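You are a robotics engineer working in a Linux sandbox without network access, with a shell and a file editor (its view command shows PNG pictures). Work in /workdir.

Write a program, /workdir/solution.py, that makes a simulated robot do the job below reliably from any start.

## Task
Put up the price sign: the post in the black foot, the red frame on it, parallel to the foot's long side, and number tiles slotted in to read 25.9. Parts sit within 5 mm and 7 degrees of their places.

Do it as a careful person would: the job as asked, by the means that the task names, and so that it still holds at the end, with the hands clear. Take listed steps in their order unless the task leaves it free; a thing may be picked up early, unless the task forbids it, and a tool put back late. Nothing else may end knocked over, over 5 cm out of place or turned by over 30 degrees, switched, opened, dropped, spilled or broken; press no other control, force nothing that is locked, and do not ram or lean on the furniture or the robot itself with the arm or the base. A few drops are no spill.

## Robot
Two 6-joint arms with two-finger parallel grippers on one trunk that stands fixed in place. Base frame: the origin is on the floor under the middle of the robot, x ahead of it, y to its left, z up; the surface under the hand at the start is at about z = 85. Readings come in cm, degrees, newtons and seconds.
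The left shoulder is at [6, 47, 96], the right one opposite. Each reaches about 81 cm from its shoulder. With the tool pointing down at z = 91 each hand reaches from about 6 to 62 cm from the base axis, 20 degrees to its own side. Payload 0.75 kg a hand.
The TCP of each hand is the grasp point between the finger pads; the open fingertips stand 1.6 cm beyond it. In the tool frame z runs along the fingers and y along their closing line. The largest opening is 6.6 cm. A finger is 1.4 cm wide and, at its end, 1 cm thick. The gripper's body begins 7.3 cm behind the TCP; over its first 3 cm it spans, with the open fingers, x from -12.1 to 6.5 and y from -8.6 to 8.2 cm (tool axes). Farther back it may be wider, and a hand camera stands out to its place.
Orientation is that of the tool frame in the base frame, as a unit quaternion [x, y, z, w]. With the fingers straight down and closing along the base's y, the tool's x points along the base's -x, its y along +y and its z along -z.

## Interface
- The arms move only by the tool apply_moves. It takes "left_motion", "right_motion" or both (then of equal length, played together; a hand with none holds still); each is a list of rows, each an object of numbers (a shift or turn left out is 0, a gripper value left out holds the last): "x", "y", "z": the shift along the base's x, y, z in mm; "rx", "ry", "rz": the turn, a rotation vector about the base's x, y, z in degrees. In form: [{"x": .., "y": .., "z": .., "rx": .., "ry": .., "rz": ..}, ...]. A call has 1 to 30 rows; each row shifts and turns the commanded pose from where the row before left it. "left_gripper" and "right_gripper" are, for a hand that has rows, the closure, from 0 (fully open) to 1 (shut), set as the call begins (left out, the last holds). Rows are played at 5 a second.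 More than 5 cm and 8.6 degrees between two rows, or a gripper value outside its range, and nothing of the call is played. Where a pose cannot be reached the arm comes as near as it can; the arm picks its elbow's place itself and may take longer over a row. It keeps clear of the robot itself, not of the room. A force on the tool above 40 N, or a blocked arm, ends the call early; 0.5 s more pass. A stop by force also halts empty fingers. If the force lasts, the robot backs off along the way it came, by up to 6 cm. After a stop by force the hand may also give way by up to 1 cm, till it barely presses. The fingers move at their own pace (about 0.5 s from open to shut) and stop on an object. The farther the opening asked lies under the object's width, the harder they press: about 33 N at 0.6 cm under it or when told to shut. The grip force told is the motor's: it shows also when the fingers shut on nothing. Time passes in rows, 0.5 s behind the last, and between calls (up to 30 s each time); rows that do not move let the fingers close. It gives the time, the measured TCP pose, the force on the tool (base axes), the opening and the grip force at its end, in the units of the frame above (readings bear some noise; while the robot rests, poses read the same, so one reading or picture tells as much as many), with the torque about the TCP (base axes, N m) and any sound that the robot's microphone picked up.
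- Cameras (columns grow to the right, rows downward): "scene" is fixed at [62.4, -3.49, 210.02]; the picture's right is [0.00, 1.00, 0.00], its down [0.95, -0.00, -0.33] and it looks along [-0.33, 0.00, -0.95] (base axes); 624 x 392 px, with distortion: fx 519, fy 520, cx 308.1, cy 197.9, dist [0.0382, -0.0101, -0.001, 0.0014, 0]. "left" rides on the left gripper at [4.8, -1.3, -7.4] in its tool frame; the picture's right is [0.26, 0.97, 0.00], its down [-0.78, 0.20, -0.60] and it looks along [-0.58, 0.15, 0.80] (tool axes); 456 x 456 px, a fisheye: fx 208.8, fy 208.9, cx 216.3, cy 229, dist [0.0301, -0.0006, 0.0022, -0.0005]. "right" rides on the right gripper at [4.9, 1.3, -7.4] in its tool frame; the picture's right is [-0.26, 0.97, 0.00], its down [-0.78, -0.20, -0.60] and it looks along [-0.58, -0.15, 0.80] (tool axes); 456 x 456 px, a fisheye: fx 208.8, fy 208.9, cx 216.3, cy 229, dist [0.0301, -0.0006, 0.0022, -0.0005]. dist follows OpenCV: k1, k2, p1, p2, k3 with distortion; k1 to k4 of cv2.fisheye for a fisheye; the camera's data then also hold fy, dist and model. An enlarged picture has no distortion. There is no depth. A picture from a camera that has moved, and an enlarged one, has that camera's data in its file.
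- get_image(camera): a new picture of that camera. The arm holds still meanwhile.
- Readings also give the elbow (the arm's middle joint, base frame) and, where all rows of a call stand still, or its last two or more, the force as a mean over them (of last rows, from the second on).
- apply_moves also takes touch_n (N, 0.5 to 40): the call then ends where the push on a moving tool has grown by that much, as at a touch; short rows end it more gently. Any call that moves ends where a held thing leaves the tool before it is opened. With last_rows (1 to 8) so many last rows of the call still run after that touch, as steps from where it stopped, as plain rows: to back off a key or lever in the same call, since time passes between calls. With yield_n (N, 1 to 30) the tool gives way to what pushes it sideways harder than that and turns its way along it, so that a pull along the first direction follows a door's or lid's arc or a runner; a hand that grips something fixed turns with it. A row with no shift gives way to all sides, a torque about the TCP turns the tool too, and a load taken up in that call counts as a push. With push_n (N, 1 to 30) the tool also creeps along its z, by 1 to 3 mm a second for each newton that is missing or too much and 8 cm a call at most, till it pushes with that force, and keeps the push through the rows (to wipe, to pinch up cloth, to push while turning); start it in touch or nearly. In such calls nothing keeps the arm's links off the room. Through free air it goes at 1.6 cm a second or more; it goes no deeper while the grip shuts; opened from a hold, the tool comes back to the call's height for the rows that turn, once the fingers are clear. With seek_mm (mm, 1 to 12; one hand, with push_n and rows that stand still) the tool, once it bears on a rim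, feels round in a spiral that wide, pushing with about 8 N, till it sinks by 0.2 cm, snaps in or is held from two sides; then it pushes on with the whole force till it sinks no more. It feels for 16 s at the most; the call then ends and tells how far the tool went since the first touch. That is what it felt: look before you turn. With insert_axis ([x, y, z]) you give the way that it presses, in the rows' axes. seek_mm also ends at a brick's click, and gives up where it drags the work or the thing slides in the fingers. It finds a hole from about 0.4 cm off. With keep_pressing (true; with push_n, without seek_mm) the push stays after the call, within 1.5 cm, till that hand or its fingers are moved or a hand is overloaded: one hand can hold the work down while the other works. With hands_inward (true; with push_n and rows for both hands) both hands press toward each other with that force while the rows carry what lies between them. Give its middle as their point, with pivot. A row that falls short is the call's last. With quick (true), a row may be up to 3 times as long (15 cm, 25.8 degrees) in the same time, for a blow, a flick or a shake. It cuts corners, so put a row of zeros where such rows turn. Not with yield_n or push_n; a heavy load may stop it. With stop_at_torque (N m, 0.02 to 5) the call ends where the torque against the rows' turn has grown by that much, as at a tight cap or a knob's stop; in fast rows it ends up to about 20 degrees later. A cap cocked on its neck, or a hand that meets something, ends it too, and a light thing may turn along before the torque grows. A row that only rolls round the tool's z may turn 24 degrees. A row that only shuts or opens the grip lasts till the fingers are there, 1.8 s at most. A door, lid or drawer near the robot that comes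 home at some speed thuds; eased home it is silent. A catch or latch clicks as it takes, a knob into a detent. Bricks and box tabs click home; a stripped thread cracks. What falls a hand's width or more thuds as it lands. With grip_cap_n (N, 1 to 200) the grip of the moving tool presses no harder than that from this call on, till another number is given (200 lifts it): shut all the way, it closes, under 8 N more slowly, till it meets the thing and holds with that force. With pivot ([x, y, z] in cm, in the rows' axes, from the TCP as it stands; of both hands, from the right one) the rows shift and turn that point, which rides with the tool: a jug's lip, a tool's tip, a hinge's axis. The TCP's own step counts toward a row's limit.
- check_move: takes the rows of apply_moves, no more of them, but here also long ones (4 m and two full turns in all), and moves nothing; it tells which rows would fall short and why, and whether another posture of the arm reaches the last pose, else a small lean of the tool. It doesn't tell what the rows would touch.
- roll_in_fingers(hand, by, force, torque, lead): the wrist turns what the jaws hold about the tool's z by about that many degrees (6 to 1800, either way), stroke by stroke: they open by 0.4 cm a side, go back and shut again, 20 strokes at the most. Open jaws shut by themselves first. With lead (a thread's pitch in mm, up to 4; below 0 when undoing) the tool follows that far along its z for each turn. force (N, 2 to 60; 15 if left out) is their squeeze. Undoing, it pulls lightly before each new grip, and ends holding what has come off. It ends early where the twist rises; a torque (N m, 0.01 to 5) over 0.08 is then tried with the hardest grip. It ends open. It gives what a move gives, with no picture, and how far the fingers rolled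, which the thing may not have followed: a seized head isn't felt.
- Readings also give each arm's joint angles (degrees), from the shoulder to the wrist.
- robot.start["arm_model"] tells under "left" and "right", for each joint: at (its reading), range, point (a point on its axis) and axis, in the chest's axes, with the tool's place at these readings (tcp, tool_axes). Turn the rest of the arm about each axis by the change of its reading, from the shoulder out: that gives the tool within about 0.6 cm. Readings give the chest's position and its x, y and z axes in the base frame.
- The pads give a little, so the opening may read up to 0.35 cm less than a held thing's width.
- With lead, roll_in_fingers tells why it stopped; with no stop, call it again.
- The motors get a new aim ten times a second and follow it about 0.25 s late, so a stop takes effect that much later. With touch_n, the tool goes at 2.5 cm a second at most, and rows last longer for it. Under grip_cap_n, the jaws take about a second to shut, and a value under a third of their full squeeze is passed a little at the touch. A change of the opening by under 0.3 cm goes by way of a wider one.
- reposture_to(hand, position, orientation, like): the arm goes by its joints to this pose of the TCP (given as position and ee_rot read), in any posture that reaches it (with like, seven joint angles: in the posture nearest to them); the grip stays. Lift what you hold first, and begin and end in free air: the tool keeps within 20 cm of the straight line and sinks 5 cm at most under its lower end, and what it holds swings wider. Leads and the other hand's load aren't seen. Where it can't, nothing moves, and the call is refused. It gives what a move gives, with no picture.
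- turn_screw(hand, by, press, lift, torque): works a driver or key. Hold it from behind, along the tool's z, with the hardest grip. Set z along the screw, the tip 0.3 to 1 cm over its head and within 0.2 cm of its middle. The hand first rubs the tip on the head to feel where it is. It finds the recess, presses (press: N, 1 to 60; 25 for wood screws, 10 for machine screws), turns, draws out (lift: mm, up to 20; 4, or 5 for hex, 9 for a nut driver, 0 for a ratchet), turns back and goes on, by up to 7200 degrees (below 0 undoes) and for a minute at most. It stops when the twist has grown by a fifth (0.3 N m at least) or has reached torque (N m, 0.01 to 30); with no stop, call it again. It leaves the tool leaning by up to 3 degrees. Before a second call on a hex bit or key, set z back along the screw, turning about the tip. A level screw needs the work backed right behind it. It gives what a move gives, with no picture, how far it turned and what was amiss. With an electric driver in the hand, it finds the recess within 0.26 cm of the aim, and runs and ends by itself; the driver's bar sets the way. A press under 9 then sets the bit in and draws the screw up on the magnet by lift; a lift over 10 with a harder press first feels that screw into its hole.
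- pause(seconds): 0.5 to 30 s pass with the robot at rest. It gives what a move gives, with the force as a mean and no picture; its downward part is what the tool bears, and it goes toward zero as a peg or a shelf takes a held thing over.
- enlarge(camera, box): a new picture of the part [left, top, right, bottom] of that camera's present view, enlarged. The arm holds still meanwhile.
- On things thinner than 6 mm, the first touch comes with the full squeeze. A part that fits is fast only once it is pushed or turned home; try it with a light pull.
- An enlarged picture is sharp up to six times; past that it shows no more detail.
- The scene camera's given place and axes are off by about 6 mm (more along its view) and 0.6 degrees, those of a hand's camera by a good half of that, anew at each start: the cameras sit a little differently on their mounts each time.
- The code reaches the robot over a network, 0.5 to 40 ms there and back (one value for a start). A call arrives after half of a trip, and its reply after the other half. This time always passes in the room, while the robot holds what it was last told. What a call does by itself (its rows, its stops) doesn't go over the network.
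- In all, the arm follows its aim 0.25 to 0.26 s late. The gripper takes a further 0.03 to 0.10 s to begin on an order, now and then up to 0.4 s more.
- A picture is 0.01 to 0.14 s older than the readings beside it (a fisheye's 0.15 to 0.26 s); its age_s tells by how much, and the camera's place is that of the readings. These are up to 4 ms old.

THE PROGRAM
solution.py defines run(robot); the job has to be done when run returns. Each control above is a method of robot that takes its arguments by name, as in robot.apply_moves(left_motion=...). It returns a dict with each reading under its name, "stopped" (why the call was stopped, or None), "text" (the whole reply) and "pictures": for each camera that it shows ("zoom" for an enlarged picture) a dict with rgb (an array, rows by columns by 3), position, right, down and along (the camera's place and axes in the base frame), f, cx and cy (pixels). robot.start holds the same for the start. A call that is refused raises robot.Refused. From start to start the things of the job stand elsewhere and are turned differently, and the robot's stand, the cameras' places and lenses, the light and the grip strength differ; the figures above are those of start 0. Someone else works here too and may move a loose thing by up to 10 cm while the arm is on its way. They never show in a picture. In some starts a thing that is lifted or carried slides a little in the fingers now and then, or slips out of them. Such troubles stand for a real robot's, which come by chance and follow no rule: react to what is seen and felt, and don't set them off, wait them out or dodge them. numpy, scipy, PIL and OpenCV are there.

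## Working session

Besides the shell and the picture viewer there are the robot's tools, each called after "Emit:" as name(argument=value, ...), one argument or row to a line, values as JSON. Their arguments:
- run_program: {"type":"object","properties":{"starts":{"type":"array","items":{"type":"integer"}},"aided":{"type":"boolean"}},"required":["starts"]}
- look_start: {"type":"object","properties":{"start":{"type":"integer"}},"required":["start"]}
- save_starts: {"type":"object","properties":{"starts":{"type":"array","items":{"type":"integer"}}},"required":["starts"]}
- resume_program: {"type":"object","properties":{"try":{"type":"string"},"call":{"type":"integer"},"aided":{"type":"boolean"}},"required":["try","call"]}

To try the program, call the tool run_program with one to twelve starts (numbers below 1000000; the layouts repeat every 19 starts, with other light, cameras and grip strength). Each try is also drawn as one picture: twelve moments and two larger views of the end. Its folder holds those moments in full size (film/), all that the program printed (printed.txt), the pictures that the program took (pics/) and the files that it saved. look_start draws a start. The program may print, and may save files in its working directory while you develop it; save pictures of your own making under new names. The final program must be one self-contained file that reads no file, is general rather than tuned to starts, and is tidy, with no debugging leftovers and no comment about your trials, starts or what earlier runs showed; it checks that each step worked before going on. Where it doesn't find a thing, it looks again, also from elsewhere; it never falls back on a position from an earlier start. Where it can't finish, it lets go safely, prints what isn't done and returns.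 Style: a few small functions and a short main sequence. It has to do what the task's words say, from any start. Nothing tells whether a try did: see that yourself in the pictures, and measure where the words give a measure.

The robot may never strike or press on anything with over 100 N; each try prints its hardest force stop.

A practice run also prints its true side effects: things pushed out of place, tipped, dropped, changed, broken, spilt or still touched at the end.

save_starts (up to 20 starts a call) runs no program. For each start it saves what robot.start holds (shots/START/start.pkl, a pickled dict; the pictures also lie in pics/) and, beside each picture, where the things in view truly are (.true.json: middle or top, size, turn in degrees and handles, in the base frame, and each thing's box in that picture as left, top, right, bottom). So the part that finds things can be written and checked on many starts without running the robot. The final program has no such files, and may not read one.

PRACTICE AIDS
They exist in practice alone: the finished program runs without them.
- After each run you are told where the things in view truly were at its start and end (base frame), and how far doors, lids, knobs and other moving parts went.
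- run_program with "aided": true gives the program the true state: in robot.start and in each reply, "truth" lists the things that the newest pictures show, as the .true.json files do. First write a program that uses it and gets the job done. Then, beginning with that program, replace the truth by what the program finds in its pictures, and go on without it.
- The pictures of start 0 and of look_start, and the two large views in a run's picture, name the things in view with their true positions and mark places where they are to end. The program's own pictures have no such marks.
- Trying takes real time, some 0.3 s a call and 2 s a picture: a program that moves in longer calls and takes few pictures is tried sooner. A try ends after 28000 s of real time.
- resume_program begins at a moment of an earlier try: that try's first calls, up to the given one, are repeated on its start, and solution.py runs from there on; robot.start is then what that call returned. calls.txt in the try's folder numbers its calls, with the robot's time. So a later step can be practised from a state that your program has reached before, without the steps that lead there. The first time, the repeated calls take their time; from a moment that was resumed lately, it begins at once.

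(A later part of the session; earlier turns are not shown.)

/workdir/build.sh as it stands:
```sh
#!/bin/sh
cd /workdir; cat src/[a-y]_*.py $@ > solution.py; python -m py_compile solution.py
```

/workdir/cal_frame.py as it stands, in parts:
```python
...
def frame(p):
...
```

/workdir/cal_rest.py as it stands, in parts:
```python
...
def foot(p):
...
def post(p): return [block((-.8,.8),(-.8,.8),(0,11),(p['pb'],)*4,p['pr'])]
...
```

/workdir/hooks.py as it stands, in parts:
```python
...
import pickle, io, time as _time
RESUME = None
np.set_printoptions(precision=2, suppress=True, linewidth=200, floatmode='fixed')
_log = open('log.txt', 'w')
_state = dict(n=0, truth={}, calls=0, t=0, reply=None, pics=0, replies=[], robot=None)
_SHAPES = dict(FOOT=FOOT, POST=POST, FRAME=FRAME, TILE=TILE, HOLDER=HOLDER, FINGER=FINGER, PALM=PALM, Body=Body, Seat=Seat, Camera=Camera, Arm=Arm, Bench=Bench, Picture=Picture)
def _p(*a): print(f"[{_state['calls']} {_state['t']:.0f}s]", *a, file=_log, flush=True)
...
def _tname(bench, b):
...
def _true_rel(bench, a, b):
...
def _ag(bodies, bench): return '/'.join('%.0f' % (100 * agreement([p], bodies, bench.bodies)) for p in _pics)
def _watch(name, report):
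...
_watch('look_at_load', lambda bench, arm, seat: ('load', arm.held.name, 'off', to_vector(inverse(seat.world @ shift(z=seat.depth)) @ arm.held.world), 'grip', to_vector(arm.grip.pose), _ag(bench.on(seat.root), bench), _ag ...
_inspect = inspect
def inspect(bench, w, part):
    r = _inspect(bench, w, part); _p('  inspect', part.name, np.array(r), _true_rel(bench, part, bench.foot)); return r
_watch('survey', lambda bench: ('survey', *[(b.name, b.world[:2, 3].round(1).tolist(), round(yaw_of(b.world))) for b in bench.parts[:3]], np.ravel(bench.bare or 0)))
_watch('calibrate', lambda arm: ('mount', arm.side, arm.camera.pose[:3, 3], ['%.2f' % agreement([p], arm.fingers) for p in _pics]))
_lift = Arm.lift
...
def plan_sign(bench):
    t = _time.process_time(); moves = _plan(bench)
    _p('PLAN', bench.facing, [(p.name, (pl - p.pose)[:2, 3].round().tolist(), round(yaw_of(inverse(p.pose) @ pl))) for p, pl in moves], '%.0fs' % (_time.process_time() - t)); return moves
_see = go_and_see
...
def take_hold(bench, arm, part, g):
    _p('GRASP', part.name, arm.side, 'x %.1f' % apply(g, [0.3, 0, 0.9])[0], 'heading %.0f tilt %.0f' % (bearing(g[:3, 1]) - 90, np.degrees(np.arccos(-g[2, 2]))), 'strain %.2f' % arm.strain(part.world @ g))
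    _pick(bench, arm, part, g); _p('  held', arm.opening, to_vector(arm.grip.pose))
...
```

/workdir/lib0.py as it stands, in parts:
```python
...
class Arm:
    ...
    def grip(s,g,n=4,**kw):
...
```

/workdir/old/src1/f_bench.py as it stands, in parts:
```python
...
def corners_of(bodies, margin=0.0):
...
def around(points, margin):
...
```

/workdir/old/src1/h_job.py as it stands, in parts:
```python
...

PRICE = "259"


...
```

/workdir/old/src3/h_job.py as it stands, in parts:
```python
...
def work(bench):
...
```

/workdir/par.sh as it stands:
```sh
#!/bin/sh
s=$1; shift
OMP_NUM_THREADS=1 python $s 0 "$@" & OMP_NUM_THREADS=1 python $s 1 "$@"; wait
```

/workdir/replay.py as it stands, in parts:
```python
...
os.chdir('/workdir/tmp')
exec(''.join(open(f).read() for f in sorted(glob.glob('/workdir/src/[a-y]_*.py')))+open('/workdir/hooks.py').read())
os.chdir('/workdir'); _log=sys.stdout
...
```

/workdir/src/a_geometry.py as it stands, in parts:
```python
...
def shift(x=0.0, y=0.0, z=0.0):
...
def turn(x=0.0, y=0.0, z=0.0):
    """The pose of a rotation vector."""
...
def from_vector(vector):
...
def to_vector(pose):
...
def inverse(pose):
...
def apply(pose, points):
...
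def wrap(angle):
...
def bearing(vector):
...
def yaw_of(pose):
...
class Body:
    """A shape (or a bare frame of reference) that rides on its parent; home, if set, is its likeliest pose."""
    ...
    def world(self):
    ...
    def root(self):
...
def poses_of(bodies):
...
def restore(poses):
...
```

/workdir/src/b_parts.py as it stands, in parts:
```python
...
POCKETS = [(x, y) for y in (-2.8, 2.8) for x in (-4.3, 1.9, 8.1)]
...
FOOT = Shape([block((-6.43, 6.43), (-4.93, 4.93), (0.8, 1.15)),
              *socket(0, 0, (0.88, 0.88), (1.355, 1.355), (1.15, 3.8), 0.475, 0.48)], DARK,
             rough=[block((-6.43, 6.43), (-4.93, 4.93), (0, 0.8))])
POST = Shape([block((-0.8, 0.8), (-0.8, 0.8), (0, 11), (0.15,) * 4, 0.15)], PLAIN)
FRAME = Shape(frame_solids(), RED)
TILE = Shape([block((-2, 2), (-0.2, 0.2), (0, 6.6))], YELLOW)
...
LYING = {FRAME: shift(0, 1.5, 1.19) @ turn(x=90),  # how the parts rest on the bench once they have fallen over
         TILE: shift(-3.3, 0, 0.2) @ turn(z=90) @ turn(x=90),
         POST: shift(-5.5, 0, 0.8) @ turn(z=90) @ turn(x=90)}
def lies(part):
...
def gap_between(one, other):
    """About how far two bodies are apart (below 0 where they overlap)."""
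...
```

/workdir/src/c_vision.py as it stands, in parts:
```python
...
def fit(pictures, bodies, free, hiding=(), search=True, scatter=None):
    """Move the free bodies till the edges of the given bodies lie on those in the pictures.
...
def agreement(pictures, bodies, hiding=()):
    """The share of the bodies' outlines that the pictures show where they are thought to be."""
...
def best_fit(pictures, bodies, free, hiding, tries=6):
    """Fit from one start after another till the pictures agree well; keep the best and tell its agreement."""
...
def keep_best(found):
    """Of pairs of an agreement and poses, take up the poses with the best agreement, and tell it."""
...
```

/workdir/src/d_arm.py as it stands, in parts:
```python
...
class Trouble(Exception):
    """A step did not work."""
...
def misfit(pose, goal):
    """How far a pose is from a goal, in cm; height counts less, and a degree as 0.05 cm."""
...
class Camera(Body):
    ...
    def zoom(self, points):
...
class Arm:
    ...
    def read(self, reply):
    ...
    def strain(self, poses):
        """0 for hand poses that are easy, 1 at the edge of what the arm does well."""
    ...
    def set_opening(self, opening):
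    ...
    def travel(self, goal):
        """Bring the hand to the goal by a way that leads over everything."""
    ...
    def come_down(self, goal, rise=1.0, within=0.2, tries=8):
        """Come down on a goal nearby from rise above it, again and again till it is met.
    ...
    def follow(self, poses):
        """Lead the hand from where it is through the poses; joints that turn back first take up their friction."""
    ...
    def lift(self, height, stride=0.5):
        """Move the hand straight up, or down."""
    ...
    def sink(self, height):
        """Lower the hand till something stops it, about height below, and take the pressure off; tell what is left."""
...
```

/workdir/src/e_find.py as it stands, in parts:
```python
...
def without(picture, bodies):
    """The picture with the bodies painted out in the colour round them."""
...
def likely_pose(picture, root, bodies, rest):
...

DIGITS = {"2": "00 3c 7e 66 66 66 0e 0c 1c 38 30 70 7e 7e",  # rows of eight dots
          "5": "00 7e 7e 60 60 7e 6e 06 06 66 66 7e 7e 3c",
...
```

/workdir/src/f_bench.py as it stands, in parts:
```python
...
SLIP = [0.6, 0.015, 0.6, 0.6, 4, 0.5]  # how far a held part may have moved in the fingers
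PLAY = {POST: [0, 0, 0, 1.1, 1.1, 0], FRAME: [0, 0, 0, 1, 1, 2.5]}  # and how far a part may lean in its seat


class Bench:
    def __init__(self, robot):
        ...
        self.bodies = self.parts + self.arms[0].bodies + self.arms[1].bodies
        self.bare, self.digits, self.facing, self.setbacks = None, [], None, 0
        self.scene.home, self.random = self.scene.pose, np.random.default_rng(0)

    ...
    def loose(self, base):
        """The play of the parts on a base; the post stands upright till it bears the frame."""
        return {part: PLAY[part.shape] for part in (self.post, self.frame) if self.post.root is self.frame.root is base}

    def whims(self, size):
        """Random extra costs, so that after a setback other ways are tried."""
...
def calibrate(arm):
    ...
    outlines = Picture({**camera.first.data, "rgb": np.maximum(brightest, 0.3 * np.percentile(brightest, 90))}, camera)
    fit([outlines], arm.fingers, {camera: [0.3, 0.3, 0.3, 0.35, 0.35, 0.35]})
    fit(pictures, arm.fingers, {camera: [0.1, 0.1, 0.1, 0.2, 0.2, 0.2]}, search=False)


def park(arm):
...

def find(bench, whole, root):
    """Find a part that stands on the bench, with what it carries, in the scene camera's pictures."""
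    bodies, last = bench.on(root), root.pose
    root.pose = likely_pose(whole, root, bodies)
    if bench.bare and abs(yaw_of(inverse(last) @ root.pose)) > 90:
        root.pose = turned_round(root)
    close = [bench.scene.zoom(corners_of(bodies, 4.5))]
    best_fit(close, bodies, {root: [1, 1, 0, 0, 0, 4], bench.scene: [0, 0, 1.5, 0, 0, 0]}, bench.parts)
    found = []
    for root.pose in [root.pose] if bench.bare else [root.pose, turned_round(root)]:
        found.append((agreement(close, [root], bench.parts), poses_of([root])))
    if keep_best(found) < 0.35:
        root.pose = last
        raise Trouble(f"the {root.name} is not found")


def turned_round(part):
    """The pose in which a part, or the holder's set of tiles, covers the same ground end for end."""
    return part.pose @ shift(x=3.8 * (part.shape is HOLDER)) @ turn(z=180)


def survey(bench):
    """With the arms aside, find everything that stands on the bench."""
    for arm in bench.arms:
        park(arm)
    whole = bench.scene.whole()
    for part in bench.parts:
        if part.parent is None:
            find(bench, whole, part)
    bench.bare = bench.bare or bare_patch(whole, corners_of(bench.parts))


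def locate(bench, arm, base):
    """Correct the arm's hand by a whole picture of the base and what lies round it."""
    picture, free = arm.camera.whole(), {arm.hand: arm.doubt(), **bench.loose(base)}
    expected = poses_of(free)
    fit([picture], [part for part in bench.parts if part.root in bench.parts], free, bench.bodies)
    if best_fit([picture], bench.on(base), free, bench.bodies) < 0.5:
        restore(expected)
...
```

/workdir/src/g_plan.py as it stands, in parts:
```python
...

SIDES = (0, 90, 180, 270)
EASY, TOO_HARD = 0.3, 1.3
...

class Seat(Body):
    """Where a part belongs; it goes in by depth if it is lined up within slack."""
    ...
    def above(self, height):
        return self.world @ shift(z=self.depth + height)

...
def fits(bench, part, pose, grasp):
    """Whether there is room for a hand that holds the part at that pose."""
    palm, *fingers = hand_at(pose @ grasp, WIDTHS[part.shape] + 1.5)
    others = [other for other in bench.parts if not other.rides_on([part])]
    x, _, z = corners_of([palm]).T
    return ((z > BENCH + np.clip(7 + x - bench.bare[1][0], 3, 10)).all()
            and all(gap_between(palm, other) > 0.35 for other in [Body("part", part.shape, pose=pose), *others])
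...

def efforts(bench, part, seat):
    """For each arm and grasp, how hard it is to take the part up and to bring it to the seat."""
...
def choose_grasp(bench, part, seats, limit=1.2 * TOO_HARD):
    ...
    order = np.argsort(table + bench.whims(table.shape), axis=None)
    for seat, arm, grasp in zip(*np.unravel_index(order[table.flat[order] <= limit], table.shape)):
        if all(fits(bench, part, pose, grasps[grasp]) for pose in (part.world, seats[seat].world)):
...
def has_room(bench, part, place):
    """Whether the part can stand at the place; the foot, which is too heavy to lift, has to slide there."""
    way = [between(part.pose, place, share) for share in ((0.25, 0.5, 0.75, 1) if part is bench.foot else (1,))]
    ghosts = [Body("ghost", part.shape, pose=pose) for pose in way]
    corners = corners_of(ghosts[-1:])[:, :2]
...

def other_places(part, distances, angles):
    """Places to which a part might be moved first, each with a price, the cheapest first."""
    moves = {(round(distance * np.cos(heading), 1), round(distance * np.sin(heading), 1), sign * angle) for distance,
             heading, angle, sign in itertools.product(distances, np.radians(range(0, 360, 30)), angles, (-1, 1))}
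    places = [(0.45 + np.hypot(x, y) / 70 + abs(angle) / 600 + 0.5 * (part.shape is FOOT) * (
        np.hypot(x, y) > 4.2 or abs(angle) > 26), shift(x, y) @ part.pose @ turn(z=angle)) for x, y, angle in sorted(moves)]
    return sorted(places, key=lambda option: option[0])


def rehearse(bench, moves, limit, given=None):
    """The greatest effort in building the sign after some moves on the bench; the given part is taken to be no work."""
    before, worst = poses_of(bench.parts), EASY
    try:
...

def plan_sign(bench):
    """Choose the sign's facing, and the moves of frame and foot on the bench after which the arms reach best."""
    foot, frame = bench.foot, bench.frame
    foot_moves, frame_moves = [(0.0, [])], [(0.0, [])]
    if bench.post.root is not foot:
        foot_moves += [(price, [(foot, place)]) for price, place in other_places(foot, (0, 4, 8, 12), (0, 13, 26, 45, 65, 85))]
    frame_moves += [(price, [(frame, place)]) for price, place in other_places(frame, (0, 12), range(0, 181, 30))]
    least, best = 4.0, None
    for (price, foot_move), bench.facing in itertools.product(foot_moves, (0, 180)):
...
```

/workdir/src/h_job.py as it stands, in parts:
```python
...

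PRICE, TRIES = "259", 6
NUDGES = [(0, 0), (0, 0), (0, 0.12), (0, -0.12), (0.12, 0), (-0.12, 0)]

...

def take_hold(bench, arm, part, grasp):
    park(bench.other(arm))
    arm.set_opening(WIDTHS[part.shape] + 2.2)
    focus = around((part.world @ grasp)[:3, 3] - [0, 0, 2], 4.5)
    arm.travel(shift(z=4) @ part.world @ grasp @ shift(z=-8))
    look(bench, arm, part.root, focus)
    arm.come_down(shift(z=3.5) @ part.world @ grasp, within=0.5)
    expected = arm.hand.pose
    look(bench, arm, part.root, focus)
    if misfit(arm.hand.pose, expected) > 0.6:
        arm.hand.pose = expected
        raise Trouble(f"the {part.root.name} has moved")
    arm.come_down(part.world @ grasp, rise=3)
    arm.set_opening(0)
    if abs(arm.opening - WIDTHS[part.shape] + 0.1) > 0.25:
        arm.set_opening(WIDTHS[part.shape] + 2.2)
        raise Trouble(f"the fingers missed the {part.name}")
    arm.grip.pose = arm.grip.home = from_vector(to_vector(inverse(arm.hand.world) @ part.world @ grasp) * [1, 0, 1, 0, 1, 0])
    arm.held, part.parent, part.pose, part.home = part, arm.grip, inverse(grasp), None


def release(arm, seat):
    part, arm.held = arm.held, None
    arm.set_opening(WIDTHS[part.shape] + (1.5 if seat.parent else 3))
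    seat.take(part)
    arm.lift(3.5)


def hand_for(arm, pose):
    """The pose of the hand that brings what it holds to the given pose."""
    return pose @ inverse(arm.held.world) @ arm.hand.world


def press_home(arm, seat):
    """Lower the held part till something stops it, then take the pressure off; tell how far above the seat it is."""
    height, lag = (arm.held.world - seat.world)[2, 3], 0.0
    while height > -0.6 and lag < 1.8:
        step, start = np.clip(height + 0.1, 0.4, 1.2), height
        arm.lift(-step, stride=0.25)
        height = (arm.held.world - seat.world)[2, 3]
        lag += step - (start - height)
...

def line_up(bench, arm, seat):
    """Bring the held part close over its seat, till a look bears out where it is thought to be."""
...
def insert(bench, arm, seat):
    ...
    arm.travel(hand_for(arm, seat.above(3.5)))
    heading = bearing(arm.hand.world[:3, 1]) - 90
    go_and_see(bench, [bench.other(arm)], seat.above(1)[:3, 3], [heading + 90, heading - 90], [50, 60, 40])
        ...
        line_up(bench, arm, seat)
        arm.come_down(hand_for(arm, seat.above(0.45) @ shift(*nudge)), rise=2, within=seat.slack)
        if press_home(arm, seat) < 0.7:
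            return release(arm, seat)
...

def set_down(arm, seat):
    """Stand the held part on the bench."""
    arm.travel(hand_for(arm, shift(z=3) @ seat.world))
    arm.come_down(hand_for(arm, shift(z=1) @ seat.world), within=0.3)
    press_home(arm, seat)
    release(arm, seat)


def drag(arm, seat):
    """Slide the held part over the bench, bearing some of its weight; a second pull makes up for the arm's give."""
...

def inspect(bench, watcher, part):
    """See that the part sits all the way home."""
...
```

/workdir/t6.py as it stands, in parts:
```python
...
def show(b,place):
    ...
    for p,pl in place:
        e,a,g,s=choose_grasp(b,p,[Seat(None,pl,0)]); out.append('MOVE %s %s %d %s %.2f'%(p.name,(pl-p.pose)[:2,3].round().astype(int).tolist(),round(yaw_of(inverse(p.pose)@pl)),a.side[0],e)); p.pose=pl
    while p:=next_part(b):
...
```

```bash
cd /workdir && python - <<'E'
def sub(f,a,b):
    s=open(f).read(); assert s.count(a)==1,(f,a,s.count(a)); open(f,'w').write(s.replace(a,b))
def cut(f,a,b,new):
    s=open(f).read(); i=s.index(a); j=s.index(b,i) if b else len(s); open(f,'w').write(s[:i]+new+s[j:])
f='src/f_bench.py'
sub(f,'''  # and how far a part may lean in its seat
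''','''  # how far a part may lean in its seat
STRAY = [0.7, 0.3, 0.7, 4, 4, 4]  # how far a fallen part may be from lying flat where it was seen
NOWHERE = Body("nowhere", pose=shift(z=-1e3))  # carries a part that is lost
''')
sub(f,"self.bare, self.digits, self.facing, self.setbacks = None, [], None, 0","self.bare, self.digits, self.facing, self.errand, self.setbacks = None, [], None, None, 0")
sub(f,'''        """The play of the parts on a base; the post stands upright till it bears the frame."""
''','''        """The play of the parts on a base; the post stands upright till it bears the frame."""
        if lies(base):
            return {base: STRAY}
''')
sub(f,'''    fit([outlines], arm.fingers, {camera: [0.3, 0.3, 0.3, 0.35, 0.35, 0.35]})''','''    best_fit([outlines], arm.fingers, {camera: [0.3, 0.3, 0.3, 0.35, 0.35, 0.35]}, arm.fingers)''')
cut(f,'def find(','def turned_round','''def find(bench, whole, root):
    """Find a part that stands or lies on the bench, with what it carries, in the scene camera's pictures."""
    bodies, last, found = bench.on(root), root.pose, []
    rests = [LYING[root.shape]] if bench.bare and root.shape in LYING else []
    if root.shape in (TILE, POST):
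        whole = without(whole, [part for part in bench.parts if part.shape in (TILE, POST) and part is not root])
    else:
        rests.append(np.eye(4))
    for rest in rests:
        root.pose = likely_pose(whole, root, bodies, rest)
        if bench.bare and (inverse(last) @ root.pose)[0, 0] < 0:
            root.pose = turned_round(root)
        close = bench.scene.zoom(corners_of(bodies, 4.5))
        free = {root: STRAY if lies(root) else [1, 1, 0, 0, 0, 4], bench.scene: [0, 0, 1.5, 0, 0, 0]}
        best_fit([close], bodies, free, bench.parts)
        if lies(root):
            tell_sides(bench, close, root)
        for root.pose in [root.pose] if bench.bare else [root.pose, turned_round(root)]:
            found.append((agreement([close], [root], bench.parts), poses_of([root])))
    if keep_best(found) < 0.35:
        root.pose = last
        raise Trouble(f"the {root.name} is not found")


def tell_sides(bench, picture, part):
    """Tell which way round a lying part is, by the currency sign or by its digit."""
    front_up = part.shape is not FRAME or shows_yen(picture, part)
    if front_up != (part.pose[2, 1] < 0):
        part.pose = turned_round(part)
    if part.shape is TILE:
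        found = []
        for part.pose in (part.pose, part.pose @ shift(z=6.6) @ turn(y=180)):
            found.append((resemblance(picture, part, PRICE[bench.digits.index(part)]), poses_of([part])))
        if keep_best(found) < 0.6:
            raise Trouble("the fallen tile does not show its digit")


''')
f='src/e_find.py'
sub(f,'''DIGITS = {''','''PRICE = "259"
DIGITS = {''')

f='src/g_plan.py'
cut(f,'SIDES = (0','class Seat','''def pinches_from_above(shape, spots):
    """Hand poses for a part that lies on either face, at spots (x, z, heading) in the axes of its resting pose."""
    poses = inverse(LYING[shape]) @ pinches(spots, range(-20, 55, 10))
    return np.vstack([poses, turn(z=180) @ poses])


SIDES = (0, 90, 180, 270)
EASY, TOO_HARD = 0.3, 1.3
WIDTHS = {FOOT: (2.7, 2.7, 0), POST: (1.6, 1.6, 0), FRAME: (0, 1.15, 3), TILE: (4, 0.4, 0)}  # gripped along x, y, z
GRASPS = {FOOT: pinches([(0, 2.8, heading) for heading in SIDES], range(0, 50, 5)),
          POST: pinches([(0, 9.6, heading) for heading in SIDES], range(20, 65, 5)),
          FRAME: pinches([(x, 6.3, heading) for x in (-7.1, -1.1, 3.66, 8.2) for heading in (0, 180)], range(0, 75, 5)),
          TILE: pinches([(-0.6, 5.7, 0), (0.6, 5.7, 180)], range(10, 55, 5))}
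RESCUES = {POST: pinches_from_above(POST, [(4, 0.9, 0), (4, 0.9, 180)]),
           FRAME: pinches_from_above(FRAME, [(x, 2.5, heading) for x in (-3.3, 3.3) for heading in (0, 180)]),
           TILE: pinches_from_above(TILE, [(2.4, 0.7, 0), (2.4, 0.7, 180)])}


def width_of(part, grasp):
    return np.abs(grasp[:3, 1]) @ WIDTHS[part.shape]


''')
sub(f,"hand_at(pose @ grasp, WIDTHS[part.shape] + 1.5)","hand_at(pose @ grasp, width_of(part, grasp) + 1.5)")
sub(f,"np.clip(7 + x - bench.bare[1][0], 3, 10)","np.clip(7 + x - bench.bare[1][0], 2.5, 10)")
cut(f,'def efforts(','    for seat, arm, grasp in','''def efforts(bench, part, grasps, seat):
    """For each arm and grasp, how hard it is to take the part up and to bring it to the seat."""
    stations = np.array([part.world, shift(z=4) @ part.world, seat.world, seat.above(2)])
    poses = stations[:, None] @ grasps
    downward = -poses[..., 2, 2]
    price = 0.003 * np.abs(np.degrees(np.arccos(downward[0].clip(-1, 1))) - 30) + 0.015 * np.abs(grasps[:, 0, 3])
    strains = np.array([arm.strain(poses.reshape(-1, 4, 4)).reshape(downward.shape).max(axis=0) for arm in bench.arms])
    return np.where(downward.min(axis=0) > -0.1, strains ** 4 + price, np.inf)


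def choose_grasp(bench, part, seats, limit=1.2 * TOO_HARD):
    """The easiest way to bring a part to a seat with room for the hand: its effort, arm, grasp and seat."""
    grasps = (RESCUES if lies(part) else GRASPS)[part.shape]
    if lies(part):
        grasps = grasps[grasps[:, 1, 2] * part.world[2, 1] < 0]
    table = np.array([efforts(bench, part, grasps, seat) for seat in seats])
    order = np.argsort(table + bench.whims(table.shape), axis=None)
''')
sub(f,'''    way = [between(part.pose, place, share) for share in ((0.25, 0.5, 0.75, 1) if part is bench.foot else (1,))]
''','''    way = [between(part.pose, place, share) for share in (0.25, 0.5, 0.75) if part is bench.foot] + [place]
''')
cut(f,'def other_places(','def rehearse','''def other_places(part, distances, angles):
    """Places to which a part might be moved first, each with a price, the cheapest first."""
    here, places = shift(*part.pose[:3, 3]), []
    for distance, angle in itertools.product(distances, sorted({*angles, *np.negative(angles)})):
        price = 0.45 + distance / 70 + abs(angle) / 600 + 0.5 * (part.shape is FOOT and (distance > 4 or abs(angle) > 26))
        for heading in range(0, 360, 30) if distance else [0]:
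            moved = here @ turn(z=heading) @ shift(x=distance) @ turn(z=angle - heading) @ inverse(here)
            places.append((price, moved @ part.pose))
    return sorted(places, key=lambda option: option[0])


''')

f='src/h_job.py'
sub(f,'''PRICE, TRIES = "259", 6
NUDGES = [(0, 0), (0, 0), (0, 0.12), (0, -0.12), (0.12, 0), (-0.12, 0)]''','''TRIES = 6
NUDGES = 1.3 * np.array([(0, 0), (0, 1), (0, -1), (1, 0), (-1, 0)])''')
cut(f,'def take_hold(','def line_up','''def take_hold(bench, arm, part, grasp):
    """Come down on a part, looking twice on the way, and grip it."""
    park(bench.other(arm))
    arm.width = width_of(part, grasp)
    arm.set_opening(arm.width + 2.2)
    focus = around((part.world @ grasp)[:3, 3] - [0, 0, 2], 4.5)
    arm.travel(shift(z=4) @ part.world @ grasp @ shift(z=-8))
    look(bench, arm, part.root, focus)
    arm.come_down(shift(z=3.5) @ part.world @ grasp, within=0.5)
    expected = arm.hand.pose
    look(bench, arm, part.root, focus)
    if misfit(arm.hand.pose, expected) > 0.6:
        arm.hand.pose = expected
        raise Trouble(f"the {part.root.name} has moved")
    arm.come_down(shift(z=0.8 * lies(part)) @ part.world @ grasp, rise=3)
    if lies(part):
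        arm.sink((arm.hand.world - part.world @ grasp)[2, 3])
    arm.set_opening(0)
    if abs(arm.opening - arm.width + 0.1) > 0.25:
        arm.set_opening(arm.width + 2.2)
        raise Trouble(f"the fingers missed the {part.name}")
    offset = to_vector(inverse(arm.hand.world) @ part.world @ grasp)
    arm.grip.pose = arm.grip.home = from_vector(offset * [1, 0, 1, 0, 1, 0])
    arm.held, part.parent, part.pose, part.home = part, arm.grip, inverse(grasp), None


def release(arm, seat):
    """Let go of the held part on its seat and draw the fingers off it."""
    part, arm.held = arm.held, None
    arm.set_opening(arm.width + (1.5 if seat.parent else 3))
    seat.take(part)
    if abs(arm.hand.world[2, 1]) > 0.5:
        arm.follow([arm.hand.world @ shift(z=-0.5 * step) for step in range(1, 8)])
    arm.lift(3.5)


def hand_for(arm, pose):
    """The pose of the hand that brings what it holds to the given pose."""
    return pose @ inverse(arm.held.world) @ arm.hand.world


def press_home(arm, seat):
    """Lower the held part till something stops it; tell how far above the seat it is."""
    return arm.sink((arm.held.world - seat.world)[2, 3])


''')
sub(f,"heading = bearing(arm.hand.world[:3, 1]) - 90","heading = bearing(arm.hand.world[:3, :3] @ [-0.3, 0, 1])")
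sub(f,"shift(*nudge))","shift(*nudge * seat.slack))")
sub(f,"if press_home(arm, seat) < 0.7:","if press_home(arm, seat) < 0.4 * seat.depth:")
cut(f,'def set_down(','def drag','''def set_down(arm, seat):
    """Lower the held part onto its seat by feel alone."""
    arm.travel(hand_for(arm, seat.above(3)))
    arm.come_down(hand_for(arm, seat.above(1)), within=0.3)
    press_home(arm, seat)
    release(arm, seat)


''')
sub('src/g_plan.py',"return self.world @ shift(z=self.depth + height)","return shift(z=self.depth + height) @ self.world" if 0 else "return (self.world @ shift(z=self.depth + height)) if self.parent else shift(z=height) @ self.world")
cut(f,'def inspect(',None,'''def is_seated(bench, arm, part):
    """Whether the arm's camera shows the part on its seat; if it is not all the way home, it is left where it is seen."""
    try:
        picture = look(bench, arm, part.root, corners_of([part], 1.5))
    except Trouble:
        return False
    share = best_fit([picture], [part], {part: [0.1, 0.1, 1.5, 1, 0.5, 1]}, bench.bodies, tries=3)
    if (part.pose - part.home)[2, 3] < 0.45:
        part.pose = part.home
    return share > 0.5


def deliver(bench, arm, seat):
    """Bring the held part to the seat, and see that it is there."""
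    part = arm.held
    if part is bench.foot:
        return drag(arm, seat)
    if seat.parent is None:
        return set_down(arm, seat)
    insert(bench, arm, seat)
    if not (is_seated(bench, bench.other(arm), part) and part.pose is part.home):
        part.parent = NOWHERE
        raise Trouble(f"the {part.name} is not seen in its place")


def transfer(bench, part, seats):
    """Take a part up and bring it to one of the seats."""
    _, arm, grasp, seat = choose_grasp(bench, part, seats)
    bench.errand = seats, Seat(part.parent, part.pose, 1.8 * bool(part.parent), 0.15)
    take_hold(bench, arm, part, grasp)
    if part is not bench.foot:
        arm.lift(7.5)
    deliver(bench, arm, seat)


def arrange(bench):
    """Move frame and foot on the bench till the arms can build the sign."""
    for _ in range(4):
        moves = plan_sign(bench)
        if not moves:
            return
        for part, place in moves:
            transfer(bench, part, [Seat(None, place)])
            survey(bench)


def add_part(bench):
    """Put the next part into the sign; a fallen tile is first stood in its pocket, either way round."""
    if not bench.in_place(bench.frame):
        arrange(bench)
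    part = next_part(bench)
    if part in bench.tiles and lies(part):
        pocket = shift(*POCKETS[bench.tiles.index(part)], 0.6)
        transfer(bench, part, [Seat(bench.holder, pocket @ turn(z=side), 1.8, 0.15) for side in (0, 180)])
    if part:
        transfer(bench, part, seats_of(bench, part))


def track_down(bench, part):
    """Find a lost part: where it was going, where it came from, or anywhere on the bench."""
    seats, source = bench.errand
    try:
        for seat in (seats[0], source):
            if seat.parent:
                seat.take(part)
                yaw = yaw_of(seat.world)
                arm = go_and_see(bench, bench.arms, seat.above(1)[:3, 3], [yaw + 90, yaw - 90], [50, 40])
                seated = is_seated(bench, arm, part)
                park(arm)
                if seated:
                    part.home = part.home if part.pose is part.home else None
                    return
        part.parent, part.pose, part.home = None, source.world, None
        find(bench, bench.scene.whole(), part)
    except Trouble:
        part.parent = NOWHERE
        raise


def recover(bench):
    """After a setback: see how things stand, and free the hands, onward if the grasp still suits, else back."""
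    for arm in bench.arms:
        arm.rest()
        if arm.held and arm.opening < arm.width - 0.25:
            arm.held.parent, arm.held = NOWHERE, None
        if not arm.held:
            arm.set_opening(max(arm.opening, 2))
    survey(bench)
    for part in bench.on(NOWHERE):
        track_down(bench, part)
    for arm in bench.arms:
        if arm.held:
            seats, source = bench.errand
            grasp = inverse(arm.held.world) @ arm.hand.world
            seats = [seat for seat in seats if bench.setbacks % 3 and seat.parent
                     and arm.strain(seat.above(2) @ grasp) < 1.1 and fits(bench, arm.held, seat.world, grasp)]
            deliver(bench, arm, min(seats, key=lambda seat: arm.strain(seat.world @ grasp), default=source))


def persist(bench, step):
    """Take a step; if it does not work, recover and take it again."""
    for bench.setbacks in range(TRIES):
        try:
            if bench.setbacks:
                recover(bench)
            return step(bench)
        except Trouble as trouble:
            print("Setback:", trouble)
    raise Trouble("too many setbacks")


def withdraw(bench):
    """Put back what a hand still holds, bring both hands aside, and say what is not done."""
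    for arm in bench.arms:
        with contextlib.suppress(Trouble):
            if arm.held:
                set_down(arm, bench.errand[1])
        with contextlib.suppress(Trouble):
            if arm.held:
                press_home(arm, bench.errand[1])
                release(arm, bench.errand[1])
            park(arm)
    placed = [bench.in_place(part) for part in (bench.post, bench.frame, *bench.digits)]
    for name, done in itertools.zip_longest(["post", "frame", *(f"tile {digit}" for digit in PRICE)], placed):
        if not done:
            print(f"Not done: the {name} is not in its place")


def run(robot):
    bench = Bench(robot)
    try:
        for step in (survey, get_bearings, find_front, read_tiles):
            persist(bench, step)
        while next_part(bench):
            persist(bench, add_part)
    except (Trouble, robot.Refused) as trouble:
        print("Giving up:", trouble)
    finally:
        withdraw(bench)
''')
E
python t6.py 0 4 8 13 14 2>&1 | cut -c1-200
```

```text
0 0s 180 y28 post r 0.02 x0 h90 t30 | frame l 0.02 x-1 h0 t30 | 2 r 0.10 x1 h-180 t50 | 5 r 0.08 x1 h-180 t40 | 9 r 0.03 x1 h-180 t35
4 4s 180 y29 MOVE foot [-2, -3] 13 l 0.00 | post r 0.00 x0 h90 t30 | frame l 0.35 x4 h-180 t45 | 2 r 0.17 x1 h-180 t50 | 5 r 0.25 x1 h-180 t40 | 9 r 0.12 x1 h-180 t45
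8 19s 180 y39 MOVE frame [-12, 0] 90 l 0.01 | MOVE foot [-2, -3] -26 l 0.00 | post r 0.05 x0 h90 t40 | frame r 0.39 x8 h-180 t50 | 2 r 0.41 x1 h-180 t50 | 5 r 0.34 x1 h-180 t40 | 9 r 0.05 x1 h-180 t40
13 6s 0 y40 MOVE foot [-3, 2] 65 l 0.00 | post r 0.03 x0 h90 t40 | frame l 0.10 x-1 h0 t30 | 2 r 0.26 x1 h-180 t50 | 5 r 0.20 x1 h-180 t40 | 9 r 0.04 x1 h-180 t35
14 12s 180 y40 MOVE frame [0, 12] 0 l 0.01 | MOVE foot [-10, -6] -85 l 0.00 | post r 0.04 x0 h-180 t40 | frame l 0.11 x-1 h0 t45 | 2 r 0.25 x1 h-180 t50 | 5 r 0.20 x1 h-180 t40 | 9 r 0.04 x1 h-180 t40
```

```bash
cd /workdir && python - <<'E'
def sub(f,a,b):
    s=open(f).read(); assert s.count(a)==1,(f,a,s.count(a)); open(f,'w').write(s.replace(a,b))
sub('src/g_plan.py',"return (self.world @ shift(z=self.depth + height)) if self.parent else shift(z=height) @ self.world","return shift(z=height) @ self.world @ shift(z=self.depth)")
f='hooks.py'
sub(f,"RESUME = None","RESUME = None\nDROP = 'frame'")
sub(f,"_SHAPES = dict(","_SHAPES = dict(NOWHERE=NOWHERE, ")
sub(f,'''_inspect = inspect
def inspect(bench, w, part):
    r = _inspect(bench, w, part); _p('  inspect', part.name, np.array(r), _true_rel(bench, part, bench.foot)); return r
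''','''_best = best_fit
def best_fit(*a, **k):
    _state['share'] = r = _best(*a, **k); return r
_seated = is_seated
def is_seated(bench, w, part):
    r = _seated(bench, w, part); _p('  seated', part.name, r, 'share %.2f' % _state['share'], 'height %.2f' % (part.pose - part.home)[2, 3], _true_rel(bench, part, part.root)); return r
_watch('find', lambda bench, whole, root: ('find', root.name, apply(root.world, root.shape.corners.mean(axis=0)), 'x', root.world[:3, 0], 'z', root.world[:3, 2], _ag([root], bench), *[_state['truth'].get(_tname(bench, root), {}).get(k) for k in ('centre', 'yaw', 'tilt')]))
_deliver = deliver
def deliver(bench, arm, seat):
    part = arm.held
    _state.setdefault('spot', bench.frame.world if bench.frame.parent is None else bench.errand[1].world)
    if DROP and part.name in DROP and not _state.get('dropped' + part.name):
        _state['dropped' + part.name] = True
        rnd = np.random.default_rng(int(abs(arm.robot.start['left_position'][0]) * 1000 + abs(arm.robot.start['right_position'][1]) * 100))
        if part.name == 'frame':
            w = part.world; sign = rnd.choice([-1, 1]); mid = shift(z=4)
            arm.follow([hand_for(arm, shift(z=-3 * s) @ w @ mid @ turn(x=sign * 35 * s) @ inverse(mid)) for s in np.linspace(0, 1, 12)])
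        elif 'free' in DROP:
            arm.travel(shift(*(_state['spot'] - part.world)[:2, 3] + [0, 0], 0) @ arm.hand.world)
            w = part.world; sign = rnd.choice([-1, 1]); mid = shift(z=4)
            arm.follow([hand_for(arm, shift(z=-3 * s) @ w @ mid @ turn(x=sign * 15 * s) @ inverse(mid)) for s in np.linspace(0, 1, 8)])
        _p('DROP', part.name); arm.set_opening(4); arm.rest(); arm.set_opening(0)
        raise Trouble('dropped on purpose')
    return _deliver(bench, arm, seat)
''')
sub(f,"_watch('survey', lambda bench: ('survey', *[(b.name, b.world[:2, 3].round(1).tolist(), round(yaw_of(b.world))) for b in bench.parts[:3]], np.ravel(bench.bare or 0)))\n","")
sub(f,"'heading %.0f tilt %.0f' % (bearing(g[:3, 1]) - 90, np.degrees(np.arccos(-g[2, 2])))","'heading %.0f tilt %.0f' % (bearing(g[:3, :3] @ [-0.3, 0, 1]), np.degrees(np.arccos(-g[2, 2]))), 'lies' * bool(lies(part))")
E
./build.sh hooks.py; cat > t22.py <<'E'
"""feasibility of rescuing a lying frame once the post is in"""
from t6 import *
rnd=np.random.default_rng(0); k=int(sys.argv[1])
for i in range(k,19,2):
    b=fake_bench(i)
    for p,pl in plan_sign(b): p.pose=pl
    e,a,g,s=choose_grasp(b,b.post,seats_of(b,b.post)); s.take(b.post); f0=b.frame.pose; before=poses_of(b.parts); out=[]
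    for sign in (-1,1):
        restore(before); t=time.time()
        b.frame.pose=f0@shift(0,-sign*1.19,1.19)@turn(x=90*sign)
        try: place=plan_sign(b); out.append('%.0fs '%(time.time()-t)+show(b,place)[:95])
        except Trouble as e: out.append('%.0fs NO'%(time.time()-t))
    print(i,'\n   '.join(out))
E
time ./par.sh t22.py
```

```text
1 0s frame l 0.11 x3 h-180 t90 | 2 r 0.14 x1 h-180 t50 | 5 r 0.06 x1 h-180 t40 | 9 r 0.02 x1 h-180 t
   0s NO
3 0s frame l 0.05 x3 h-63 t90 | 2 r 0.04 x1 h-180 t35 | 5 r 0.01 x1 h-180 t30 | 9 r 0.01 x1 h-180 t3
   0s frame l 0.18 x3 h0 t90 | 9 r 0.06 x-1 h0 t40 | 5 r 0.02 x-1 h0 t30 | 2 r 0.01 x-1 h0 t30
5 0s frame l 0.60 x-3 h-63 t90 | 2 r 0.25 x1 h-180 t50 | 5 r 0.42 x1 h-180 t40 | 9 r 0.21 x1 h-180 t
   0s frame l 0.20 x-3 h117 t90 | 9 r 0.76 x-1 h0 t40 | 5 r 0.32 x-1 h0 t45 | 2 r 0.38 x-1 h0 t40
7 0s frame r 0.77 x3 h-180 t90 | 2 r 0.34 x1 h-180 t50 | 5 r 0.54 x1 h-180 t40 | 9 r 0.20 x1 h-180 t
   0s frame r 0.10 x-3 h117 t90 | 9 r 1.15 x-1 h0 t40 | 5 r 0.65 x-1 h0 t40 | 2 r 0.46 x-1 h0 t40
9 0s NO
   0s NO
11 0s MOVE frame [0, 0] 0 l 0.73 | frame l 0.06 x-3 h-63 t90 | 2 r 0.52 x1 h-180 t50 | 5 r 0.68 x1 h-
   0s NO
13 0s frame l 0.19 x3 h-63 t90 | 2 r 0.26 x1 h-180 t50 | 5 r 0.20 x1 h-180 t40 | 9 r 0.04 x1 h-180 t3
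   0s NO
15 0s frame l 0.08 x3 h-63 t90 | 2 r 0.27 x1 h-180 t50 | 5 r 0.31 x1 h-180 t40 | 9 r 0.07 x1 h-180 t4
   0s NO
17 0s frame l 0.07 x3 h-63 t90 | 2 r 0.15 x1 h-180 t50 | 5 r 0.18 x1 h-180 t40 | 9 r 0.07 x1 h-180 t4
   0s MOVE frame [0, 0] 0 l 0.05 | frame r 1.13 x3 h117 t90 | 2 r 0.15 x1 h-180 t50 | 5 r 0.18 x1 h-1
0 0s frame l 0.05 x3 h-63 t90 | 2 r 0.10 x1 h-180 t50 | 5 r 0.08 x1 h-180 t40 | 9 r 0.03 x1 h-180 t3
   0s NO
2 0s frame l 0.08 x3 h-63 t90 | 2 r 0.17 x1 h-180 t50 | 5 r 0.15 x1 h-180 t40 | 9 r 0.05 x1 h-180 t4
   0s NO
4 0s frame l 0.09 x3 h-63 t90 | 2 r 0.17 x1 h-180 t50 | 5 r 0.25 x1 h-180 t40 | 9 r 0.12 x1 h-180 t4
   0s frame l 0.09 x-3 h117 t90 | 9 r 0.66 x-1 h0 t40 | 5 r 0.52 x-1 h0 t35 | 2 r 0.20 x-1 h0 t40
6 0s frame l 0.11 x-3 h-180 t90 | 2 r 0.25 x1 h-180 t40 | 5 r 0.05 x1 h-180 t40 | 9 r 0.05 x1 h-180 
   0s NO
8 0s frame l 0.05 x-3 h-180 t90 | 2 r 0.41 x1 h-180 t50 | 5 r 0.34 x1 h-180 t40 | 9 r 0.05 x1 h-180 
   0s NO
10 0s frame l 0.06 x3 h-63 t90 | 2 r 0.52 x1 h-180 t50 | 5 r 0.77 x1 h-180 t40 | 9 r 0.23 x1 h-180 t5
   1s NO
12 0s frame r 0.45 x3 h-180 t90 | 2 r 0.06 x1 h-180 t45 | 5 r 0.03 x1 h-180 t35 | 9 r 0.01 x1 h-180 t
   0s NO
14 0s frame l 0.06 x-3 h-180 t90 | 2 r 0.25 x1 h-180 t50 | 5 r 0.20 x1 h-180 t40 | 9 r 0.04 x1 h-180 
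   0s NO
16 0s frame l 0.10 x-3 h-63 t90 | 2 r 0.26 x1 h-180 t50 | 5 r 0.24 x1 h-180 t40 | 9 r 0.05 x1 h-180 t
   0s NO
18 0s frame l 0.08 x3 h-63 t90 | 2 r 0.17 x1 h-180 t50 | 5 r 0.22 x1 h-180 t40 | 9 r 0.08 x1 h-180 t4
   1s frame l 0.08 x-3 h117 t90 | 9 r 0.84 x-1 h0 t40 | 5 r 0.56 x-1 h0 t35 | 2 r 0.15 x-1 h0 t40
real	1m7.950s
user	1m36.028s
sys	0m0.299s
```

```bash
cd /workdir && python - <<'E'
def sub(f,a,b):
    s=open(f).read(); assert s.count(a)==1,(f,a,s.count(a)); open(f,'w').write(s.replace(a,b))
def cut(f,a,b,new):
    s=open(f).read(); i=s.index(a); j=s.index(b,i) if b else len(s); open(f,'w').write(s[:i]+new+s[j:])
f='src/g_plan.py'
cut(f,'def other_places(','def plan_sign','''def moves_of(part, start, distances, angles):
    """Moves of a part to places round start on the bench, each with a price, the cheapest first."""
    here, moves = shift(*start[:3, 3]), []
    for distance, angle in itertools.product(distances, sorted({*angles, *np.negative(angles)})):
        price = 0.45 + distance / 70 + abs(angle) / 600 + 0.5 * (part.shape is FOOT and (distance > 4 or abs(angle) > 26))
        for heading in range(0, 360, 30) if distance else [0]:
            place = here @ turn(z=heading) @ shift(x=distance) @ turn(z=angle - heading) @ inverse(here) @ start
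            moves.append((price, [(part, place)]))
    return sorted(moves, key=lambda option: option[0])


def rehearse(bench, moves, limit, given=None):
    """The greatest effort in building the sign after some moves on the bench; the given part is taken to be no work.

    A fallen frame may go on the post the wrong way round for the tiles, at a price: it can be turned afterwards.
    """
    before, worst, fallen = poses_of(bench.parts), EASY, lies(bench.frame)
    try:
        if given:
            given.pose = NOWHERE.pose
        for part, place in moves:
            if not has_room(bench, part, place):
                return np.inf
            effort, _, _, seat = choose_grasp(bench, part, [Seat(None, place)], limit)
            worst = max(worst, effort)
            seat.take(part)
        while part := next_part(bench):
            seats = seats_of(bench, part)
            effort, _, _, seat = (0, None, None, seats[0]) if part is given else choose_grasp(bench, part, seats, limit)
            worst = max(worst, effort)
            seat.take(part)
        return worst
    except Trouble:
        return max(worst, limit) + 1 if fallen and bench.in_place(bench.frame) else np.inf
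    finally:
        restore(before)


''')
cut(f,'''    foot_moves, frame_moves = [(0.0''','''    least, best =''','''    foot_moves, frame_moves = [(0.0, [])], [(0.0, [])]
    if bench.post.root is not foot:
        foot_moves += moves_of(foot, foot.pose, (0, 4, 8, 12), (0, 13, 26, 45, 65, 85))
    frame_moves += moves_of(frame, frame.root.pose, (0, 12) if frame.root is frame else (13, 19), range(0, 181, 30))
''')
f='src/h_job.py'
sub(f,'''    if not bench.in_place(bench.frame):
        arrange(bench)
''','''    if not any(map(bench.in_place, bench.digits)) and rehearse(bench, [], 1.2 * TOO_HARD, given=None) > 2:
        bench.frame.home = None
    if not bench.in_place(bench.frame):
        arrange(bench)
''')
sub('t6.py',"round(yaw_of(inverse(p.pose)@pl)),a.side[0],e)); p.pose=pl","round(wrap(yaw_of(pl)-yaw_of(p.world))),a.side[0],e)); s.take(p)")
sub('t6.py',"(pl-p.pose)","(pl-p.world)")
sub('hooks.py',"(pl - p.pose)[:2, 3].round().tolist(), round(yaw_of(inverse(p.pose) @ pl))","(pl - p.world)[:2, 3].round().tolist(), round(wrap(yaw_of(pl) - yaw_of(p.world)))")
E
cat > t22.py <<'E'
"""feasibility of rescuing a lying frame once the post is in"""
from t6 import *
def play(b):
    out=[]
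    for _ in range(9):
        if not next_part(b): break
        if not any(map(b.in_place,b.digits)) and rehearse(b,[],1.2*TOO_HARD)>2: b.frame.home=None
        if not b.in_place(b.frame):
            for p,pl in plan_sign(b):
                e,a,g,s=choose_grasp(b,p,[Seat(None,pl)]); out.append('MOVE %s %d %s %.2f'%((pl-p.world)[:2,3].round().astype(int).tolist(),round(wrap(yaw_of(pl)-yaw_of(p.world))),a.side[0],e)); s.take(p)
        p=next_part(b); e,a,g,s=choose_grasp(b,p,seats_of(b,p)); s.take(p); out.append('%s %s %.2f'%(p.name[:5],a.side[0],e))
    return ' | '.join(out)
k=int(sys.argv[1])
for i in range(k,19,2):
    b=fake_bench(i)
    for p,pl in plan_sign(b): p.pose=pl
    e,a,g,s=choose_grasp(b,b.post,seats_of(b,b.post)); s.take(b.post); f0=b.frame.pose; before=poses_of(b.parts); out=[]
    for sign in (-1,1):
        restore(before); t=time.time()
        b.frame.pose=f0@shift(0,-sign*1.19,1.19)@turn(x=90*sign)
        gap=min(gap_between(b.frame,o) for o in (b.foot,b.holder))
        try: r=play(b); out.append('%.0fs %.1f '%(time.time()-t,gap)+r[:110])
        except Trouble as e: out.append('%.0fs %.1f NO %s'%(time.time()-t,gap,b.frame.root.name))
    print(i,'\n   '.join(out))
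E
time ./par.sh t22.py
```

```text
1 0s 3.7 frame l 0.11 | tile r 0.14 | tile r 0.06 | tile r 0.02
   1s 1.8 frame l 0.07 | MOVE [-6, 11] -30 r 0.06 | frame l 0.19 | tile r 0.14 | tile r 0.06 | tile r 0.02
3 0s 7.8 frame l 0.05 | tile r 0.04 | tile r 0.01 | tile r 0.01
   0s -0.2 frame l 0.18 | tile r 0.06 | tile r 0.02 | tile r 0.01
5 0s 4.5 frame l 0.60 | tile r 0.25 | tile r 0.42 | tile r 0.21
   0s -0.2 frame l 0.20 | tile r 0.76 | tile r 0.32 | tile r 0.38
7 0s 4.9 frame r 0.77 | tile r 0.34 | tile r 0.54 | tile r 0.20
   0s -0.2 frame r 0.10 | tile r 1.15 | tile r 0.65 | tile r 0.46
9 0s 4.1 NO frame
   0s -0.2 frame l 0.10 | frame l 0.25 | tile r 0.27 | tile r 0.22 | tile r 0.05
11 1s 2.1 MOVE [0, 0] 60 l 0.73 | frame l 0.06 | tile r 0.52 | tile r 0.68 | tile r 0.12
   1s 11.9 frame l 0.06 | MOVE [-11, -7] 0 r 0.10 | frame r 0.59 | tile r 0.52 | tile r 0.68 | tile r 0.12
13 0s 7.0 frame l 0.19 | tile r 0.26 | tile r 0.20 | tile r 0.04
   1s -0.2 frame l 0.08 | frame l 0.65 | tile r 0.26 | tile r 0.20 | tile r 0.04
15 0s 2.8 frame l 0.08 | tile r 0.27 | tile r 0.31 | tile r 0.07
   1s 8.5 frame l 0.07 | MOVE [0, 19] -120 l 0.56 | frame r 0.27 | tile r 0.27 | tile r 0.31 | tile r 0.07
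17 1s 1.7 frame l 0.07 | tile r 0.15 | tile r 0.18 | tile r 0.07
   1s 11.4 MOVE [0, 0] 60 l 0.05 | frame r 1.13 | tile r 0.15 | tile r 0.18 | tile r 0.07
0 0s 10.9 frame l 0.05 | tile r 0.10 | tile r 0.08 | tile r 0.03
   1s 0.8 frame l 0.06 | MOVE [6, 11] -90 l 0.24 | frame l 0.02 | tile r 0.10 | tile r 0.08 | tile r 0.03
2 0s 10.0 frame l 0.08 | tile r 0.17 | tile r 0.15 | tile r 0.05
   1s 2.0 frame l 0.11 | MOVE [-11, 6] -30 r 0.09 | frame l 0.19 | tile r 0.17 | tile r 0.15 | tile r 0.05
4 1s 15.5 frame l 0.09 | tile r 0.17 | tile r 0.25 | tile r 0.12
   0s 6.2 frame l 0.09 | tile r 0.66 | tile r 0.52 | tile r 0.20
6 0s 6.2 frame l 0.11 | tile r 0.25 | tile r 0.05 | tile r 0.05
   1s 16.1 frame l 0.12 | tile r 0.93 | tile r 1.55 | tile r 0.03
8 0s 1.1 frame l 0.05 | tile r 0.41 | tile r 0.34 | tile r 0.05
   1s 8.7 frame l 0.05 | MOVE [0, 19] -180 l 1.11 | frame r 0.39 | tile r 0.41 | tile r 0.34 | tile r 0.05
10 1s 10.9 frame l 0.06 | tile r 0.52 | tile r 0.77 | tile r 0.23
   1s 3.3 frame l 0.08 | MOVE [0, 13] 60 l 0.03 | frame l 0.11 | tile r 0.52 | tile r 0.77 | tile r 0.23
12 0s -0.2 frame r 0.45 | tile r 0.06 | tile r 0.03 | tile r 0.01
   0s 7.8 frame l 0.11 | tile r 0.22 | tile r 1.35 | tile r 0.02
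14 1s 2.6 frame l 0.06 | tile r 0.25 | tile r 0.20 | tile r 0.04
   1s 3.1 frame l 0.06 | MOVE [0, 19] 0 l 0.12 | frame l 0.10 | tile r 0.25 | tile r 0.20 | tile r 0.04
16 0s 10.1 frame l 0.10 | tile r 0.26 | tile r 0.24 | tile r 0.05
   1s 1.5 frame l 0.09 | MOVE [0, 19] 0 l 0.15 | frame l 0.30 | tile r 0.26 | tile r 0.24 | tile r 0.05
18 0s 11.6 frame l 0.08 | tile r 0.17 | tile r 0.22 | tile r 0.08
   0s 21.3 frame l 0.08 | tile r 0.84 | tile r 0.56 | tile r 0.15
real	1m11.546s
user	1m44.351s
sys	0m0.270s
```

```bash
cd /workdir && python - <<'E'
def sub(f,a,b):
    s=open(f).read(); assert s.count(a)==1,(f,a,s.count(a)); open(f,'w').write(s.replace(a,b))
def cut(f,a,b,new):
    s=open(f).read(); i=s.index(a); j=s.index(b,i) if b else len(s); open(f,'w').write(s[:i]+new+s[j:])
cut('src/h_job.py','def add_part(','def track_down','''def add_part(bench):
    """Put the next part into the sign, once the parts stand so that the arms can finish it."""
    for tile in filter(lies, bench.digits):
        pocket = shift(*POCKETS[bench.tiles.index(tile)], 0.6)
        transfer(bench, tile, [Seat(bench.holder, pocket @ turn(z=side), 1.8, 0.15) for side in (0, 180)])
    if bench.on(bench.frame) == [bench.frame] and rehearse(bench, [], 1.2 * TOO_HARD) == np.inf:
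        bench.frame.home = None
    if not bench.in_place(bench.frame):
        arrange(bench)
    if part := next_part(bench):
        transfer(bench, part, seats_of(bench, part))


''')
sub('src/f_bench.py',"= None, [], None, None, 0","= None, [], 0, None, 0")
E
./build.sh hooks.py
```

```text
(no output)
```

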